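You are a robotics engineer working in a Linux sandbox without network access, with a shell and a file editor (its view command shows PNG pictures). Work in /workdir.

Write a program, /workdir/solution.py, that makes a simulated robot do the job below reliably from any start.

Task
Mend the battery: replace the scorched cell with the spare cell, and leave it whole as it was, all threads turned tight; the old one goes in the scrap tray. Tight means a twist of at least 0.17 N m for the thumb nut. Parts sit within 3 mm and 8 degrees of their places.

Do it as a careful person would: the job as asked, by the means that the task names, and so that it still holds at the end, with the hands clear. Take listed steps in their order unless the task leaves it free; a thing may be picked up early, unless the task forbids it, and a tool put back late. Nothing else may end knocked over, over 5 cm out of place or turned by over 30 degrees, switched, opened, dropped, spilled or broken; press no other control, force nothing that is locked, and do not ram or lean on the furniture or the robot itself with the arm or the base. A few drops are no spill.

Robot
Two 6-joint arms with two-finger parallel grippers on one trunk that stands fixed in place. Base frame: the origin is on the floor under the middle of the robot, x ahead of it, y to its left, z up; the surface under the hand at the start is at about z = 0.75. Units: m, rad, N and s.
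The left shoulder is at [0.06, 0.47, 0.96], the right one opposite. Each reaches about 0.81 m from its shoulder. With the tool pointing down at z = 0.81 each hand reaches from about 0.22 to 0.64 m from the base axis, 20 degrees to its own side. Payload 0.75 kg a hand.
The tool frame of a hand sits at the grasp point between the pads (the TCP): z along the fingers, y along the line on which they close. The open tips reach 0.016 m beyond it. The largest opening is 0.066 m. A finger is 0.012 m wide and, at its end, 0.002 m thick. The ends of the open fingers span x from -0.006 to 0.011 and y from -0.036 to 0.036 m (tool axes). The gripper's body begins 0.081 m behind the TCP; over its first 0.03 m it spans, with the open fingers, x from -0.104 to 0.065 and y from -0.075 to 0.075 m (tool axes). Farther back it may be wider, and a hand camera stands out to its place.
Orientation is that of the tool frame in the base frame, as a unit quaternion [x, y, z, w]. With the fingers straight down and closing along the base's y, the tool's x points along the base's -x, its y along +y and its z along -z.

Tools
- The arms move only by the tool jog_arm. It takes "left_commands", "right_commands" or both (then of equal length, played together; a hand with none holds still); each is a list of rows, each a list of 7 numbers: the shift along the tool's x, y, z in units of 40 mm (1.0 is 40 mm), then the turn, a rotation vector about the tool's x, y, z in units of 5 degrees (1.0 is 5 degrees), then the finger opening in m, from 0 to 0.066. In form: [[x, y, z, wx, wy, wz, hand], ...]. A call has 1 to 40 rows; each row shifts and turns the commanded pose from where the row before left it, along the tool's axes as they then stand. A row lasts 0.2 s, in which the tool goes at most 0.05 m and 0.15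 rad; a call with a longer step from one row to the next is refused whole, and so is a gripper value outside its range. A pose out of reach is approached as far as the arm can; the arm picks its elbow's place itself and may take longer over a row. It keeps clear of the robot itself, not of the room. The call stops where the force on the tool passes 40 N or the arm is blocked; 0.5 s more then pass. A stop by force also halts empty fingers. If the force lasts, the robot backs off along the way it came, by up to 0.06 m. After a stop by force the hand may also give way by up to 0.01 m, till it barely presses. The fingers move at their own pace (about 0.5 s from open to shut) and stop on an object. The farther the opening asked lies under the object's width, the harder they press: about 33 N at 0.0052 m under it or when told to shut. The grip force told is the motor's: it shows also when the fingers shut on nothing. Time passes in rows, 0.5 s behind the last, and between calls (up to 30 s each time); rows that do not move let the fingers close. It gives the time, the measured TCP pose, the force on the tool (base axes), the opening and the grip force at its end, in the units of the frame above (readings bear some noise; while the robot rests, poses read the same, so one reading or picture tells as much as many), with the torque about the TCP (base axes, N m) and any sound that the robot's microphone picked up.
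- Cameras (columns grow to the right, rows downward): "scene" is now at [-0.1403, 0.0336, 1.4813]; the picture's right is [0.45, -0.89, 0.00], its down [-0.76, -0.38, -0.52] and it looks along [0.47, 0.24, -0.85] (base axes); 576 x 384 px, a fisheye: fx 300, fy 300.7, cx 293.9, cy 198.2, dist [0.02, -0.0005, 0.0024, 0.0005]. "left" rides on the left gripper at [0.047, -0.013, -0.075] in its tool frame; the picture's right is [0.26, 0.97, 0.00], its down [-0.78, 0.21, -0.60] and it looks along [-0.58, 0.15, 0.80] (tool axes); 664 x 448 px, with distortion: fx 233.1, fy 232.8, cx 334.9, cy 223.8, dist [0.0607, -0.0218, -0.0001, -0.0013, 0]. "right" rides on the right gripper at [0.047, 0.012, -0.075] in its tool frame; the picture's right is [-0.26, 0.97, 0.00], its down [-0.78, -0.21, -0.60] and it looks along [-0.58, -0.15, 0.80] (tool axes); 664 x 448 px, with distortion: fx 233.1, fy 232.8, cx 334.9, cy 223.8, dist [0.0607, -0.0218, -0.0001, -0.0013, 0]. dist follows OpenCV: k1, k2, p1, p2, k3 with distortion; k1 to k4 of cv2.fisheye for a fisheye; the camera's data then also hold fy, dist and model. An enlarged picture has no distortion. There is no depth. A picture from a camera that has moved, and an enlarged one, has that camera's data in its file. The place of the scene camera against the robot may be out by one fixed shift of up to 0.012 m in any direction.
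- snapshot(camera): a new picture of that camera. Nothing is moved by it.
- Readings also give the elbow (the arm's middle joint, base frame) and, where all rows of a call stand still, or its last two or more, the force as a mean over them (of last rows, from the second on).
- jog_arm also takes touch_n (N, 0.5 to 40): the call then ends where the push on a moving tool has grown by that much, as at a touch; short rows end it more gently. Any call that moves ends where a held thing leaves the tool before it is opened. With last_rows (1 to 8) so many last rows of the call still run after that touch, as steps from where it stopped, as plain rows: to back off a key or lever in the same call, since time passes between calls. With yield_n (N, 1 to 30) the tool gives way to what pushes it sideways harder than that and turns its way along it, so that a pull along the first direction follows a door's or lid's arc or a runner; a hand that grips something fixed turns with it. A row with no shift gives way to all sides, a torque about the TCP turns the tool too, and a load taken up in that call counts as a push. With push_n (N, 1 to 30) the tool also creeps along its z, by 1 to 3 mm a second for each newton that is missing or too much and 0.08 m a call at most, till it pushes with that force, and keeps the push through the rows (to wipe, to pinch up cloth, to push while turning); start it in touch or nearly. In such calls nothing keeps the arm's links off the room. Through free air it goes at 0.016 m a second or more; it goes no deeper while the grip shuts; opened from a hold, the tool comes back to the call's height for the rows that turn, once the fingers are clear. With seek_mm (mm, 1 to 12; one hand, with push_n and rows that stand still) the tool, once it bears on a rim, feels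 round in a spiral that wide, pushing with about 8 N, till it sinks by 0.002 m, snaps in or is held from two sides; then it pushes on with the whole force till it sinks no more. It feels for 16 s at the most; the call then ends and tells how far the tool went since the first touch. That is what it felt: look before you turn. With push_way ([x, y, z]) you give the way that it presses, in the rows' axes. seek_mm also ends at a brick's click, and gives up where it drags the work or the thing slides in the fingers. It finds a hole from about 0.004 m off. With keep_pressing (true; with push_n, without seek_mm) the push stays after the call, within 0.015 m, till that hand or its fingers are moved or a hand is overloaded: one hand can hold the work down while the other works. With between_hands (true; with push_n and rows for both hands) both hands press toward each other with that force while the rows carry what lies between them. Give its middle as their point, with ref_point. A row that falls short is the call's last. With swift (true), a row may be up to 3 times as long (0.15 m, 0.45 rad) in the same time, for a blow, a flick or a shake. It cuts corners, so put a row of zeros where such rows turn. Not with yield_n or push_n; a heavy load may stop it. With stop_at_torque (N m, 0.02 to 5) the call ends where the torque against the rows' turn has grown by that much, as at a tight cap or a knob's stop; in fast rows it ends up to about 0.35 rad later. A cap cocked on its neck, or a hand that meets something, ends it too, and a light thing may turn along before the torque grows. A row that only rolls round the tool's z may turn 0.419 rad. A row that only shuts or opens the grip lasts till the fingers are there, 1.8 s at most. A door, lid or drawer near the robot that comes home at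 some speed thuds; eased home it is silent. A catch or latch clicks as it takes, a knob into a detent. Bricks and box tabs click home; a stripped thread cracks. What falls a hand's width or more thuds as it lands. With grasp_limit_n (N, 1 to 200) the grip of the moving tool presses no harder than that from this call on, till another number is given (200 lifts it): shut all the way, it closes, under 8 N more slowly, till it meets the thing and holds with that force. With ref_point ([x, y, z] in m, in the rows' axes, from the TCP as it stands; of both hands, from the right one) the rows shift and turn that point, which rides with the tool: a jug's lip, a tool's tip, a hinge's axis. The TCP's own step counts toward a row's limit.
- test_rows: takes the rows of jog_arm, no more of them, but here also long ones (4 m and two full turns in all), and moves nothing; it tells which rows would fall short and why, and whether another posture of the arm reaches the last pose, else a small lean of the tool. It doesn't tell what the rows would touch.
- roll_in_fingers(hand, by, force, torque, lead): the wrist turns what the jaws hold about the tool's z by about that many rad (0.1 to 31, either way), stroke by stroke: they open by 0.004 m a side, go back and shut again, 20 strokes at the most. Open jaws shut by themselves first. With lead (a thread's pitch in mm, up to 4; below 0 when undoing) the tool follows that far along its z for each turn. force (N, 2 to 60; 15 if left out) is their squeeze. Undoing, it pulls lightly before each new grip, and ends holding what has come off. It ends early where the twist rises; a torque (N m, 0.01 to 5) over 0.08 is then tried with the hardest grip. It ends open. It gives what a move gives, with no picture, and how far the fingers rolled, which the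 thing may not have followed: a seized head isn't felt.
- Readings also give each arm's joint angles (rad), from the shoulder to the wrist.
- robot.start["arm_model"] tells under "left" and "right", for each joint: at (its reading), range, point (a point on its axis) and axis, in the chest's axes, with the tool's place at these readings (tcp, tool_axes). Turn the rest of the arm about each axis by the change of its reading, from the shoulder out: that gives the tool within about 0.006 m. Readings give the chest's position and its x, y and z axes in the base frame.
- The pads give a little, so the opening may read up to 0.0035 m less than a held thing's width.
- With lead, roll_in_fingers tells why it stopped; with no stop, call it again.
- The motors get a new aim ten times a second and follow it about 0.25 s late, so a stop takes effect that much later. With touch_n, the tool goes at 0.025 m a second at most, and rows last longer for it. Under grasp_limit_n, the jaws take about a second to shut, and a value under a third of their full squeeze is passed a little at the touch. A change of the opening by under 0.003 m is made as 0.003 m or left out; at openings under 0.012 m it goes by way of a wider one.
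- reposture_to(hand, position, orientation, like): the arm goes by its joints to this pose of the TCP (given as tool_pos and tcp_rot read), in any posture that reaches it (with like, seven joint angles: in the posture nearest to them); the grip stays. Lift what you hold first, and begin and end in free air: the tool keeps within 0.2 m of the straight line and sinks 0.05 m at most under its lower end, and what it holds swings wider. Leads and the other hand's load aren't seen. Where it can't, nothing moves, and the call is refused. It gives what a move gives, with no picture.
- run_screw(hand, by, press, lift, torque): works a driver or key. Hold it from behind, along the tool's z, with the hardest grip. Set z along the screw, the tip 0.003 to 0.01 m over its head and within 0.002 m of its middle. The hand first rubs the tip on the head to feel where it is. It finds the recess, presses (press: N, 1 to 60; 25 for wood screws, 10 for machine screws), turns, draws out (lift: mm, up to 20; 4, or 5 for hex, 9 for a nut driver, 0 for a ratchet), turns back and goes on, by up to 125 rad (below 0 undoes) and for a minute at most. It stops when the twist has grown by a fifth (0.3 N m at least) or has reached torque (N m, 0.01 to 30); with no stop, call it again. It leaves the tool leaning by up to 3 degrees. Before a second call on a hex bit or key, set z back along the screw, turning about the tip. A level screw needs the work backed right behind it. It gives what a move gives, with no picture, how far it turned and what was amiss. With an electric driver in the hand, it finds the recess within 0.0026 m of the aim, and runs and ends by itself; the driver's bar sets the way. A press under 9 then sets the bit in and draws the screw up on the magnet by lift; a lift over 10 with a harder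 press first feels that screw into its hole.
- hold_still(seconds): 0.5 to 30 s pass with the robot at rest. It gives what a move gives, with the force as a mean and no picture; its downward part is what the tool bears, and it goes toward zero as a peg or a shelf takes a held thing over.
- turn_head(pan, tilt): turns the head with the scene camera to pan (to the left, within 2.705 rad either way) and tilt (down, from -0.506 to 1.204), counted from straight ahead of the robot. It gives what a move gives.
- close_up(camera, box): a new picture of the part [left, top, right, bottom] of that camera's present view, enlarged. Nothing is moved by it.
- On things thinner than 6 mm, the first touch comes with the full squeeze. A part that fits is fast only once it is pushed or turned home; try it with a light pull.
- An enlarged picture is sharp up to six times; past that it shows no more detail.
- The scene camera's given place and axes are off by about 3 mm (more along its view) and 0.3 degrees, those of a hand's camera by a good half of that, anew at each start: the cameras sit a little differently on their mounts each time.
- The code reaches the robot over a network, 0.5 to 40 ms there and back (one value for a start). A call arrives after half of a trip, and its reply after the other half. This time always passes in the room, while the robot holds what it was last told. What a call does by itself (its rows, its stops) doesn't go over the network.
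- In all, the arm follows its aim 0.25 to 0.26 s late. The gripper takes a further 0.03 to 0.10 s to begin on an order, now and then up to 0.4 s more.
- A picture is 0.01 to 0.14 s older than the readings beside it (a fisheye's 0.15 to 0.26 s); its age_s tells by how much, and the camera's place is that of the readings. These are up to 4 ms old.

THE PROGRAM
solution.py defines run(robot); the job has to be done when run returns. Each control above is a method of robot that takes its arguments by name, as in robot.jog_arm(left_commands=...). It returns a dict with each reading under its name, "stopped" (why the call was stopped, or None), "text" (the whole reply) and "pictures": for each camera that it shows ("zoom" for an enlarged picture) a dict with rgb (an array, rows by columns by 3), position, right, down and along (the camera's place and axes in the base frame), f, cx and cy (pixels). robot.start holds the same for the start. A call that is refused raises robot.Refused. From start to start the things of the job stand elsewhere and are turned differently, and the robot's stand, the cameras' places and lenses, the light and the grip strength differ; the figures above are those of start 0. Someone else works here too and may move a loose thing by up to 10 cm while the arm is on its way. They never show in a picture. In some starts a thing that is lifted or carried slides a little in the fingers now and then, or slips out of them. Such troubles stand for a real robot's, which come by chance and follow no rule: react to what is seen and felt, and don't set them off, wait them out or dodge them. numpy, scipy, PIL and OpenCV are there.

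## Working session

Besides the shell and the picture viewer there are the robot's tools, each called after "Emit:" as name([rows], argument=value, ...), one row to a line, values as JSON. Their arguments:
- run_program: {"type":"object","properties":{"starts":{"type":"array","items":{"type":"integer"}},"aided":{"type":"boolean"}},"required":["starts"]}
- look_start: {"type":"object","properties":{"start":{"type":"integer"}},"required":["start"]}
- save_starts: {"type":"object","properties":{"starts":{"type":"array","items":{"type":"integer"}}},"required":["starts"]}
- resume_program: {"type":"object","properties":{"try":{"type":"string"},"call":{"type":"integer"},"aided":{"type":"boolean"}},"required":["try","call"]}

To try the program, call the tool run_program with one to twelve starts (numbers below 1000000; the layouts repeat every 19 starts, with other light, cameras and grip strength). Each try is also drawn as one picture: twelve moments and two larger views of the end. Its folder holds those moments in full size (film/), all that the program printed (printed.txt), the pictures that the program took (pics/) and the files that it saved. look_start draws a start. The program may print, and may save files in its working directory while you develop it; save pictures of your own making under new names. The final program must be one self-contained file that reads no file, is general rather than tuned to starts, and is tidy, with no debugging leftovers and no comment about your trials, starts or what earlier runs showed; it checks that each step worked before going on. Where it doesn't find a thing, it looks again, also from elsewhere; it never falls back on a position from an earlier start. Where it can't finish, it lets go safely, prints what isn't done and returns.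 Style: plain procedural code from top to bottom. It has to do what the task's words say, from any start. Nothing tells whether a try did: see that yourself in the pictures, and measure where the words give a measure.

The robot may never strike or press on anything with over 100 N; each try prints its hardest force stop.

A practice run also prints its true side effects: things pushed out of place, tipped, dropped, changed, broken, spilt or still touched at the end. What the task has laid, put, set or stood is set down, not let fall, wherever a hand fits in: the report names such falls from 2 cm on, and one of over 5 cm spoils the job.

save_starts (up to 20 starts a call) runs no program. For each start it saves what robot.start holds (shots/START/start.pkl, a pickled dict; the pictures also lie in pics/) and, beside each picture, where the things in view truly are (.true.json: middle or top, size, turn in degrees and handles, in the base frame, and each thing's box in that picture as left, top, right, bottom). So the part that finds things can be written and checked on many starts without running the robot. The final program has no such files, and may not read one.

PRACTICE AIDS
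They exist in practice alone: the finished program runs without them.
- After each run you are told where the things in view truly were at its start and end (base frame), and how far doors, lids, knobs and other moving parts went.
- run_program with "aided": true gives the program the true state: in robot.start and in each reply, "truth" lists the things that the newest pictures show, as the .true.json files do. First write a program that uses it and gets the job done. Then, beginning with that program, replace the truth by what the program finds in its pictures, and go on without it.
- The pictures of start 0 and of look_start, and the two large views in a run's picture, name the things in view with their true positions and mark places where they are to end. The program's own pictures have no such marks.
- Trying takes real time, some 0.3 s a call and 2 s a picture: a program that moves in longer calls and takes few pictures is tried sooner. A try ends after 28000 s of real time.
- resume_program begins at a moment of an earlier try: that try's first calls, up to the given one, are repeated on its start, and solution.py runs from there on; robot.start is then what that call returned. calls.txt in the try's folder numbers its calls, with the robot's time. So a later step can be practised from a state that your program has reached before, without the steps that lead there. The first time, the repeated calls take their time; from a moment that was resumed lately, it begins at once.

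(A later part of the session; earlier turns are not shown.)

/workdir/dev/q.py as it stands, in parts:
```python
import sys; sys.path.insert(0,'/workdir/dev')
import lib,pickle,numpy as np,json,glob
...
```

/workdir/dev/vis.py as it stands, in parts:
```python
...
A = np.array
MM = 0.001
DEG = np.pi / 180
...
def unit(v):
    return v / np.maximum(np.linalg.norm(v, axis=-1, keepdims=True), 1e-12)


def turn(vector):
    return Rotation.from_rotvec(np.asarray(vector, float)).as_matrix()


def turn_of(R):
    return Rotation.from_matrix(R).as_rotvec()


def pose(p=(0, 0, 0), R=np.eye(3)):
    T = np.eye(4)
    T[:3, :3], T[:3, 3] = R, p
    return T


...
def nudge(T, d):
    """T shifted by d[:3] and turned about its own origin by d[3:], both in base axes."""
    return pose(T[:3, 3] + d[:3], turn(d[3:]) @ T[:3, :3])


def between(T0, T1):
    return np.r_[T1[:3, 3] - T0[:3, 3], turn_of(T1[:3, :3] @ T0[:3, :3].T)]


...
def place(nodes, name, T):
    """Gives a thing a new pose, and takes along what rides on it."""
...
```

```bash
cd /workdir; cat > dev/arm.py <<'EOF'
from vis import *

SIDES = ("right", "left")
SHOULDER = {"left": A([0.06, 0.47, 0.96]), "right": A([0.06, -0.47, 0.96])}
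UPPER_ARM, FOREARM, HAND = 0.30594, 0.3, 0.1997
LOWEST = A([-170, -60, 34, -165, 12, -171]) * DEG
HIGHEST = A([170, 78, 155, 165, 121, 171]) * DEG
WORLD = {}
ARMS = {}
NOW = {}


def about_y(angle):
    return A([[np.cos(angle), 0, np.sin(angle)], [0, 1, 0], [-np.sin(angle), 0, np.cos(angle)]])


def about_z(angle):
    return A([[np.cos(angle), -np.sin(angle), 0], [np.sin(angle), np.cos(angle), 0], [0, 0, 1]])


def tool(p, yaw, tilt=0.0):
    """A hand pointing down with its camera's back towards yaw, and leaning that way by tilt."""
    return pose(p, about_z(yaw) @ about_y(np.pi + tilt))


def forward(side, q):
    upper = about_z(q[0]) @ about_y(q[1])
    fore = upper @ about_y(q[2])
    R = fore @ about_z(q[3]) @ about_y(q[4]) @ about_z(q[5])
    return pose(SHOULDER[side] + UPPER_ARM * upper[:, 2] + FOREARM * fore[:, 2] + HAND * R[:, 2], R)


def joints(side, T):
    w = T[:3, 3] - HAND * T[:3, 2] - SHOULDER[side]
    elbow = np.arccos(np.clip((w @ w - UPPER_ARM ** 2 - FOREARM ** 2) / (2 * UPPER_ARM * FOREARM), -1, 1))
    lean = np.arctan2(np.hypot(*w[:2]), w[2]) - np.arctan2(np.sin(elbow), UPPER_ARM / FOREARM + np.cos(elbow))
    swing = np.arctan2(w[1], w[0])
    M = (about_z(swing) @ about_y(lean + elbow)).T @ T[:3, :3]
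    return A([swing, lean, elbow, np.arctan2(M[1, 2], M[0, 2]), np.arccos(min(M[2, 2], 1)),
              np.arctan2(M[2, 1], -M[2, 0])])


def reading(side):
    return pose(NOW[side + "_tool_pos"], Rotation.from_quat(NOW[side + "_tcp_rot"]).as_matrix())


def joints_for(side, T):
    """The joint readings at which the hand truly is at T."""
    return joints(side, nudge(T, -ARMS[side]["error"]))


def note(reply):
    NOW.update(reply)
    for side in SIDES:
        place(WORLD, side, nudge(reading(side), ARMS[side]["error"]))


def start(robot):
    NOW.update(robot.start, robot=robot)
    for side in SIDES:
        T = reading(side)
        WORLD[side] = dict(T=T)
        ARMS[side] = dict(aim=T, gap=0.066, error=np.zeros(6), bias=np.zeros(6), mount=None)


def play(side, rows, **options):
    rows = [[*map(float, row), ARMS[side]["gap"]] for row in rows]
    for first in range(0, len(rows), 40):
        note(NOW["robot"].jog_arm(**{side + "_commands": rows[first:first + 40]}, **options))
        if NOW["stopped"]:
            break


def rows_to(side, T):
    T0, ARMS[side]["aim"] = ARMS[side]["aim"], T
    shift, spin = T[:3, 3] - T0[:3, 3], turn_of(T0[:3, :3].T @ T[:3, :3])
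    count = int(max(np.linalg.norm(shift) / 0.048, np.linalg.norm(spin) / 0.147)) + 1
    return [np.r_[shift @ T0[:3, :3] @ turn(spin * k / count) / 0.04, spin / (5 * DEG)] / count for k in range(count)]


def lag(side, q, way):
    """How far each joint stays from its command while it turns in the given way: sag and friction."""
    out = UPPER_ARM * np.sin(q[1]) + FOREARM * np.sin(q[1] + q[2])
    friction = A([0.13, 0.25 + 1.75 * out, 0.3, 0.1, 0.17, 0.1])
    return ARMS[side]["bias"] + (A([0, 3 * out - 0.85, 0, 0, 0, 0]) - way * friction) * DEG


def line(side, q0, q1, pace):
    """Joint angles along the straight line from q0 to q1, the wrist rolling within its range."""
    T0, T1 = forward(side, q0), forward(side, q1)
    shift, spin = T1[:3, 3] - T0[:3, 3], np.cross(T0[:3, 2], T1[:3, 2])
    spin = unit(spin) * np.arctan2(np.linalg.norm(spin), T0[:3, 2] @ T1[:3, 2])
    count = int(max(np.linalg.norm(shift) / pace, (np.linalg.norm(spin) + abs(q1[5] - q0[5])) / 0.13)) + 1
    return [np.r_[joints(side, pose(T0[:3, 3] + s * shift, turn(s * spin) @ T0[:3, :3]))[:5],
                  q0[5] + s * (q1[5] - q0[5])] for s in np.arange(1, count + 1) / count]


def move(side, *goals, pace=0.03, learn=True, **options):
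    """Takes the hand through the goals, making up for the joints' lag."""
    path = [joints(side, reading(side))]
    for goal in goals:
        path += line(side, path[-1], joints_for(side, goal), pace)
    rows, way = [], np.zeros(6)
    for before, q in zip(path, path[1:]):
        way = np.clip(way + (q - before) / (0.1 * DEG), -1, 1)
        rows += rows_to(side, forward(side, q - lag(side, q, way)))
    play(side, rows + [np.zeros(6)], **options)
    if learn and not NOW["stopped"]:
        ARMS[side]["bias"] += 0.6 * (joints(side, reading(side)) - path[-1])


def shift(side, d, **options):
    play(side, rows_to(side, nudge(ARMS[side]["aim"], np.r_[d, 0, 0, 0])) + [np.zeros(6)], **options)
EOF
cat > solution.py <<'EOF'
import sys, os, pickle; sys.path.insert(0,'/workdir/dev')
from arm import *
np.set_printoptions(precision=2,suppress=True,linewidth=200)
U=np.repeat([MM,DEG],3)
def run(robot):
    start(robot); k=int(os.getcwd().split('start')[-1]); rng=np.random.default_rng(k); out=open('out.txt','w'); D=[]
    h,o=('right','left') if k%2 else ('left','right'); s=1 if h=='right' else -1
    move(o,tool([0.2,0.34*s,1.08],-s*0.8))
    for i in range(9):
        az=rng.uniform(35,65)*DEG*s; d=rng.uniform(0.42,0.56); tilt=0 if i%3 else -rng.uniform(15,60)*DEG
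        d+=-0.2*np.sin(tilt)
        p=SHOULDER[h]+[d*np.cos(az),d*np.sin(az),0]; p[2]=0.91
        yaw=az+(rng.uniform(-2,2) if not tilt else rng.uniform(-.3,.3))
        T=tool(p,yaw,tilt); E=[]
        def err(tag):
            e=between(T,reading(h))/U; E.append(e); print(tag,e,ARMS[h]['bias']/DEG,file=out,flush=True); return e
        move(h,nudge(T,A([0,0,0.04,0,0,0])),T); err('\ngo %.2f %.0f'%(d,tilt/DEG))
        for j in range(4):
            if k<3: move(h,T); err('J')
            else:
                e=between(reading(h),T)[:3]; e[2]=min(e[2],0); shift(h,e); err('C')
        T=nudge(T,A([0,0,-0.015,0,0,0])); move(h,T,pace=0.005); err('down')
        T=nudge(T,A([0,0,-0.003,0,0,0])); move(h,T,pace=0.005); err('down')
        T=nudge(T,A([0,0,0.005,0,0,0])); move(h,T,pace=0.005); err('up')
        T=nudge(T,A([0,0,0.03,0,0,0])); move(h,T,pace=0.005); err('up')
        D.append(E)
    pickle.dump(A(D),open('e.pkl','wb'))
EOF
```

```text
(no output)
```

Emit:
run_program(starts=[1,2,3,4])

```text
start 1: the program ran to its end; ended at 122 s after 82 calls; force stops 0; side effects: none; picture: runs/012_start1/film.png
truly, at the start (base frame, m): spare cell middle [0.27, -0.058, 0.788], turned -102.0 degrees; contact board middle [0.35, -0.06, 0.842], turned -90.0 degrees; pack cover middle [0.35, -0.06, 0.837], turned -90.0 degrees; thumb nut middle [0.35, 0.028, 0.848], turned -90.0 degrees; thumb nut middle [0.35, -0.148, 0.848], turned -90.0 degrees; scrap top [0.348, 0.28, 0.754], turned -78.0 degrees; scrap tray middle [0.348, 0.28, 0.764], turned -78.0 degrees; repair board middle [0.33, -0.03, 0.76], turned -90.0 degrees; battery pack holder middle [0.35, -0.06, 0.801], turned -90.0 degrees; barrel power plug middle [0.52, 0.097, 0.761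], turned -124.0 degrees; barrel power jack middle [0.546, 0.079, 0.76], turned -124.0 degrees; taped wire joint middle [0.541, 0.046, 0.755], turned -104.0 degrees; motor power cord middle [0.513, 0.292, 0.758]; red spare wire middle [0.58, 0.084, 0.759]; orange extension wire middle [0.584, 0.083, 0.76]; brown extension wire middle [0.585, 0.081, 0.76]
truly, at the end (base frame, m): spare cell middle [0.27, -0.058, 0.788], turned -102.0 degrees; contact board middle [0.35, -0.06, 0.842], turned -90.0 degrees; pack cover middle [0.35, -0.06, 0.837], turned -90.0 degrees; thumb nut middle [0.35, 0.028, 0.848], turned -90.0 degrees; thumb nut middle [0.35, -0.148, 0.848], turned -90.0 degrees; scrap top [0.348, 0.28, 0.754], turned -78.0 degrees; battery pack holder middle [0.35, -0.06, 0.801], turned -90.0 degrees; repair board middle [0.33, -0.03, 0.76], turned -90.0 degrees; table tennis ball middle [0.587, -0.13, 0.816], turned -90.0 degrees; small plastic cup middle [0.587, -0.13, 0.774], turned -90.0 degrees; yellow link wire middle [0.581, -0.044, 0.755]; white return wire middle [0.588, -0.022, 0.754]; taped wire joint middle [0.541, 0.046, 0.755], turned -104.0 degrees; table tennis ball middle [0.565, -0.395, 0.774], turned -90.0 degrees; spare wire connector middle [0.543, 0.061, 0.753], turned -149.0 degrees; barrel power jack middle [0.546, 0.079, 0.76], turned -124.0 degrees

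start 2: the program ran to its end; ended at 126 s after 82 calls; force stops 0; side effects: none; picture: runs/012_start2/film.png
truly, at the start (base frame, m): lithium cell middle [0.45, -0.003, 0.798], turned -90.0 degrees; lithium cell middle [0.45, -0.041, 0.798], turned -90.0 degrees; spare cell middle [0.452, 0.113, 0.788], turned 120.0 degrees; lithium cell middle [0.45, -0.117, 0.798], turned -90.0 degrees; contact board middle [0.45, -0.06, 0.842], turned -90.0 degrees; pack cover middle [0.45, -0.06, 0.837], turned -90.0 degrees; thumb nut middle [0.45, 0.028, 0.848], turned -90.0 degrees; thumb nut middle [0.45, -0.148, 0.848], turned -90.0 degrees; scorched cell middle [0.45, -0.079, 0.798], turned -90.0 degrees; scrap top [0.375, 0.27, 0.754], turned -96.0 degrees; battery pack holder middle [0.45, -0.06, 0.801], turned -90.0 degrees; repair board middle [0.43, -0.03, 0.76], turned -90.0 degrees; scrap tray middle [0.375, 0.27, 0.764], turned -96.0 degrees; table tennis ball middle [0.687, -0.13, 0.816], turned -90.0 degrees; battery pack leaflet middle [0.429, -0.467, 0.883], turned -96.0 degrees; small plastic cup middle [0.687, -0.13, 0.774], turned -90.0 degrees
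truly, at the end (base frame, m): lithium cell middle [0.45, -0.003, 0.798], turned -90.0 degrees; lithium cell middle [0.45, -0.041, 0.798], turned -90.0 degrees; spare cell middle [0.452, 0.113, 0.788], turned 120.0 degrees; lithium cell middle [0.45, -0.117, 0.798], turned -90.0 degrees; contact board middle [0.45, -0.06, 0.842], turned -90.0 degrees; pack cover middle [0.45, -0.06, 0.837], turned -90.0 degrees; thumb nut middle [0.45, 0.028, 0.848], turned -90.0 degrees; thumb nut middle [0.45, -0.148, 0.848], turned -90.0 degrees; scorched cell middle [0.45, -0.079, 0.798], turned -90.0 degrees; scrap top [0.375, 0.27, 0.754], turned -96.0 degrees; scrap tray middle [0.375, 0.27, 0.764], turned -96.0 degrees; repair board middle [0.43, -0.03, 0.76], turned -90.0 degrees; battery pack holder middle [0.45, -0.06, 0.801], turned -90.0 degrees; barrel power plug middle [0.62, 0.097, 0.761], turned -124.0 degrees; battery pack leaflet middle [0.429, -0.467, 0.883], turned -96.0 degrees; barrel power jack middle [0.646, 0.079, 0.76], turned -124.0 degrees

start 3: the program ran to its end; ended at 115 s after 82 calls; force stops 0; side effects: none; picture: runs/012_start3/film.png
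truly, at the start (base frame, m): lithium cell middle [0.4, -0.003, 0.798], turned -90.0 degrees; lithium cell middle [0.4, -0.041, 0.798], turned -90.0 degrees; spare cell middle [0.329, -0.061, 0.788], turned -70.0 degrees; lithium cell middle [0.4, -0.117, 0.798], turned -90.0 degrees; contact board middle [0.4, -0.06, 0.842], turned -90.0 degrees; pack cover middle [0.4, -0.06, 0.837], turned -90.0 degrees; thumb nut middle [0.4, 0.028, 0.848], turned -90.0 degrees; thumb nut middle [0.4, -0.148, 0.848], turned -90.0 degrees; scorched cell middle [0.4, -0.079, 0.798], turned -90.0 degrees; scrap top [0.384, 0.299, 0.754], turned -81.0 degrees; repair board middle [0.38, -0.03, 0.76], turned -90.0 degrees; scrap tray middle [0.384, 0.299, 0.764], turned -81.0 degrees; battery pack holder middle [0.4, -0.06, 0.801], turned -90.0 degrees; barrel power plug middle [0.57, 0.097, 0.761], turned -124.0 degrees; barrel power jack middle [0.596, 0.079, 0.76], turned -124.0 degrees; taped wire joint middle [0.591, 0.046, 0.755], turned -104.0 degrees
truly, at the end (base frame, m): lithium cell middle [0.4, -0.003, 0.798], turned -90.0 degrees; lithium cell middle [0.4, -0.041, 0.798], turned -90.0 degrees; spare cell middle [0.329, -0.061, 0.788], turned -70.0 degrees; lithium cell middle [0.4, -0.117, 0.798], turned -90.0 degrees; contact board middle [0.4, -0.06, 0.842], turned -90.0 degrees; pack cover middle [0.4, -0.06, 0.837], turned -90.0 degrees; thumb nut middle [0.4, 0.028, 0.848], turned -90.0 degrees; thumb nut middle [0.4, -0.148, 0.848], turned -90.0 degrees; scorched cell middle [0.4, -0.079, 0.798], turned -90.0 degrees; scrap top [0.384, 0.299, 0.754], turned -81.0 degrees; battery pack holder middle [0.4, -0.06, 0.801], turned -90.0 degrees; repair board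 middle [0.38, -0.03, 0.76], turned -90.0 degrees; table tennis ball middle [0.637, -0.13, 0.816], turned -90.0 degrees; scrap tray middle [0.384, 0.299, 0.764], turned -81.0 degrees; small plastic cup middle [0.637, -0.13, 0.774], turned -90.0 degrees; taped wire joint middle [0.591, 0.046, 0.755], turned -104.0 degrees

start 4: the program ran to its end; ended at 124 s after 82 calls; force stops 0; side effects: none; picture: runs/012_start4/film.png
truly, at the start (base frame, m): spare cell middle [0.307, 0.08, 0.788], turned -179.0 degrees; contact board middle [0.35, -0.06, 0.842], turned -90.0 degrees; pack cover middle [0.35, -0.06, 0.837], turned -90.0 degrees; thumb nut middle [0.35, 0.028, 0.848], turned -90.0 degrees; thumb nut middle [0.35, -0.148, 0.848], turned -90.0 degrees; scrap top [0.276, 0.273, 0.754], turned -103.0 degrees; battery pack holder middle [0.35, -0.06, 0.801], turned -90.0 degrees; repair board middle [0.33, -0.03, 0.76], turned -90.0 degrees; table tennis ball middle [0.587, -0.13, 0.816], turned -90.0 degrees; small plastic cup middle [0.587, -0.13, 0.774], turned -90.0 degrees; yellow link wire middle [0.581, -0.044, 0.755]; taped wire joint middle [0.541, 0.046, 0.755], turned -104.0 degrees; white return wire middle [0.588, -0.023, 0.754]; scrap tray middle [0.276, 0.273, 0.764], turned -103.0 degrees; barrel power plug middle [0.52, 0.097, 0.761], turned -124.0 degrees; barrel power jack middle [0.546, 0.079, 0.76], turned -124.0 degrees
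truly, at the end (base frame, m): lithium cell middle [0.35, -0.003, 0.798], turned -90.0 degrees; lithium cell middle [0.35, -0.041, 0.798], turned -90.0 degrees; spare cell middle [0.307, 0.08, 0.788], turned -179.0 degrees; lithium cell middle [0.35, -0.117, 0.798], turned -90.0 degrees; contact board middle [0.35, -0.06, 0.842], turned -90.0 degrees; pack cover middle [0.35, -0.06, 0.837], turned -90.0 degrees; thumb nut middle [0.35, 0.028, 0.848], turned -90.0 degrees; thumb nut middle [0.35, -0.148, 0.848], turned -90.0 degrees; scorched cell middle [0.35, -0.079, 0.798], turned -90.0 degrees; scrap top [0.276, 0.273, 0.754], turned -103.0 degrees; repair board middle [0.33, -0.03, 0.76], turned -90.0 degrees; battery pack holder middle [0.35, -0.06, 0.801], turned -90.0 degrees; scrap tray middle [0.276, 0.273, 0.764], turned -103.0 degrees; barrel power plug middle [0.52, 0.097, 0.761], turned -124.0 degrees; battery pack leaflet middle [0.327, -0.506, 0.883], turned -94.0 degrees; taped wire joint middle [0.541, 0.046, 0.755], turned -104.0 degrees
```

```bash
cd /workdir; python3 -c "
import pickle,numpy as np
np.set_printoptions(precision=2,suppress=True,linewidth=200)
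for k in (1,2,3,4):
    D=pickle.load(open(f'runs/012_start{k}/e.pkl','rb'))[1:]
    print(k,'lat',np.sqrt((D[...,:2]**2).sum(-1).mean(0)),'\n  zmean',D[...,2].mean(0),'\n  zsd',D[...,2].std(0),'\n  rot',np.sqrt((D[...,3:]**2).sum(-1).mean(0)))
"; head -50 runs/012_start1/out.txt
```

```text
1 lat [1.9  1.03 0.46 1.15 0.89 1.44 1.14 1.3  0.87] 
  zmean [ 3.2   0.81  0.15 -0.24 -0.73  0.58  0.35 -2.89 -1.81] 
  zsd [1.15 1.13 1.2  0.72 1.15 0.47 1.46 1.01 0.75] 
  rot [0.6  0.32 0.25 0.29 0.26 0.21 0.28 0.44 0.37]
2 lat [2.64 1.18 0.72 0.62 0.59 0.75 0.52 0.9  0.8 ] 
  zmean [ 2.7   0.41  0.09 -0.18  0.07  0.44 -0.05 -2.25 -1.35] 
  zsd [1.25 0.7  0.64 0.53 0.35 0.83 1.22 1.6  1.11] 
  rot [0.88 0.4  0.27 0.23 0.25 0.31 0.31 0.43 0.27]
3 lat [1.73 1.81 1.12 1.14 0.71 0.99 0.74 0.84 0.8 ] 
  zmean [ 1.46 -2.21 -2.51 -2.9  -3.66  0.45 -0.06 -1.26 -0.61] 
  zsd [1.03 1.41 1.   0.93 1.6  1.05 1.29 0.73 0.59] 
  rot [0.48 0.53 0.46 0.47 0.54 0.37 0.25 0.21 0.21]
4 lat [2.21 1.12 0.75 0.75 0.79 1.   0.68 0.61 0.87] 
  zmean [ 2.4  -1.53 -2.5  -3.24 -3.71  0.41 -0.24 -1.3  -1.13] 
  zsd [1.56 1.17 1.41 0.84 0.94 0.55 1.19 1.58 1.31] 
  rot [0.63 0.62 0.64 0.63 0.61 0.4  0.3  0.29 0.34]

go 0.63 -21 [ 0.38  0.03  2.1  -0.01  0.2  -0.01] [-0.04  0.09 -0.43  0.08  0.42  0.01]
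J [-0.12 -0.67 -3.5  -0.08  0.31 -0.06] [-0.1   0.2  -0.26  0.2   0.31 -0.03]
J [-0.62 -0.07  0.2  -0.28  0.16  0.06] [-0.06  0.3  -0.51  0.14  0.65  0.02]
J [ 0.38  0.63 -0.8  -0.02 -0.21 -0.09] [-0.01  0.36 -0.53  0.    0.52  0.12]
J [-0.12  0.13 -0.9   0.08 -0.15 -0.07] [ 0.01  0.29 -0.27 -0.05  0.23  0.16]
down [-0.42 -0.37  0.9   0.39 -0.21 -0.05] [ 0.   -0.05  0.34  0.05 -0.29  0.1 ]
down [-0.62 -0.77  2.    0.02 -0.05 -0.06] [ 0.01 -0.3   0.57  0.01 -0.31  0.15]
up [ 0.38  0.23  1.1   0.11  0.01 -0.04] [-0.01 -0.29  0.45  0.06 -0.24  0.15]
up [ 0.38  0.63 -3.2  -0.17  0.36  0.2 ] [-0.05  0.12  0.01  0.2   0.03  0.01]

go 0.48 0 [ 1.31 -0.36  3.4   0.4  -0.23  0.38] [-0.17 -0.1  -0.04  0.28  0.03 -0.36]
J [ 0.11  0.34  0.    0.26 -0.02 -0.13] [-0.2  -0.14  0.03  0.39 -0.11 -0.34]
J [ 0.21  0.14  2.   -0.26  0.02 -0.03] [-0.16 -0.1  -0.27  0.28  0.27 -0.25]
J [ 0.11  0.24  0.3  -0.06 -0.1  -0.03] [-0.12 -0.1  -0.32  0.21  0.29 -0.18]
J [-0.69 -0.26 -1.9  -0.1   0.06 -0.13] [-0.1  -0.06 -0.15  0.19  0.15 -0.07]
down [-0.99  0.34  0.   -0.1   0.06  0.03] [-0.02 -0.07 -0.14  0.17  0.21 -0.01]
down [-1.09  0.34  0.4  -0.14  0.21  0.03] [ 0.04 -0.05 -0.22  0.2   0.42  0.03]
up [ 0.61 -0.36 -2.2   0.1  -0.06  0.03] [-0.02  0.02 -0.06  0.22  0.14 -0.05]
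up [-0.99 -0.16 -1.6   0.1  -0.06  0.13] [ 0.02 -0.07  0.28  0.24 -0.18 -0.1 ]

go 0.50 0 [ 1.04  1.03  1.9   0.3  -0.17 -0.08] [-0.01 -0.1   0.09  0.29 -0.17 -0.08]
J [ 0.34  0.33  1.6   0.06  0.1  -0.08] [-0.03 -0.08 -0.12  0.36  0.04 -0.08]
J [ 0.44  0.13 -0.9   0.26 -0.02 -0.08] [-0.09 -0.09 -0.    0.46 -0.19 -0.11]
J [ 0.64 -0.97  0.2  -0.22 -0.14  0.17] [-0.11 -0.1  -0.    0.3  -0.14 -0.2 ]
J [ 1.04  0.23  0.3  -0.02 -0.26 -0.08] [-0.1  -0.07 -0.09  0.18 -0.18 -0.11]
down [-0.66 -0.27  0.7  -0.04  0.16  0.07] [-0.1  -0.12 -0.09  0.23 -0.05 -0.17]
down [ 0.14  0.73  0.4   0.1  -0.06  0.07] [-0.08 -0.11 -0.17  0.25 -0.06 -0.2 ]
up [-0.76 -0.57 -3.9  -0.24  0.27  0.07] [-0.08  0.08 -0.01  0.27 -0.17 -0.25]
up [-0.86 -0.47 -2.4  -0.24  0.27  0.23] [-0.07  0.18  0.09  0.3  -0.17 -0.38]

go 0.59 -30 [ 0.41  1.32  5.2   0.29 -0.35 -0.23] [ 0.01 -0.   -0.13  0.03 -0.06 -0.01]
J [ 1.21  1.02  2.3   0.18  0.02 -0.22] [-0.01  0.04 -0.45  0.01  0.12  0.14]
J [ 0.31  0.42  1.9  -0.1   0.03  0.28] [-0.04  0.07 -0.74  0.07  0.47 -0.05]
J [ 0.41 -0.78 -0.3  -0.24  0.14 -0.03] [-0.09  0.11 -0.84  0.04  0.68 -0.03]
J [-1.19 -0.78 -2.7  -0.12  0.22 -0.1 ] [-0.06  0.12 -0.57  0.09  0.53  0.02]
down [ 0.01 -0.18 -0.1  -0.06 -0.01 -0.25] [-0.03  0.11 -0.56 -0.09  0.52  0.3 ]
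down [-0.19  0.02 -0.6   0.    0.03 -0.13] [-0.01  0.13 -0.51 -0.13  0.46  0.43]
up [-0.79 -0.18 -4.3  -0.25  0.19  0.41] [-0.02  0.35 -0.44  0.1   0.39  0.02]
up [ 0.21 -0.98 -2.7  -0.43 -0.03  0.07] [-0.03  0.47 -0.4  -0.07  0.44  0.03]

go 0.48 0 [ 1.07  1.36  3.9   0.65 -0.23 -0.1 ] [-0.08  0.28 -0.55  0.12  0.41 -0.02]
J [-0.23  0.36  0.6   0.29  0.14  0.01] [-0.13  0.23 -0.53  0.31  0.38 -0.12]
J [-0.63 -0.14 -0.2   0.04  0.11  0.01] [-0.13  0.19 -0.45  0.37  0.36 -0.14]
J [-0.53 -0.04 -0.1  -0.11  0.04  0.01] [-0.09  0.19 -0.43  0.34  0.41 -0.1 ]
J [ 0.47  0.96  0.8   0.18 -0.19  0.01] [-0.07  0.17 -0.5   0.34  0.34 -0.08]
down [ 1.07  1.36  0.8   0.18 -0.19  0.01] [-0.05  0.24 -0.71  0.34  0.33 -0.06]
down [-2.03 -1.14 -2.2  -0.14  0.29  0.01] [-0.04  0.19 -0.36  0.41  0.21 -0.07]
up [-1.13 -0.84 -1.   -0.11  0.04  0.01] [-0.01  0.11 -0.1   0.37  0.09 -0.04]
up [ 0.87 -0.14 -1.8  -0.11  0.04  0.01] [-0.05  0.27 -0.16  0.34  0.05 -0.07]
```

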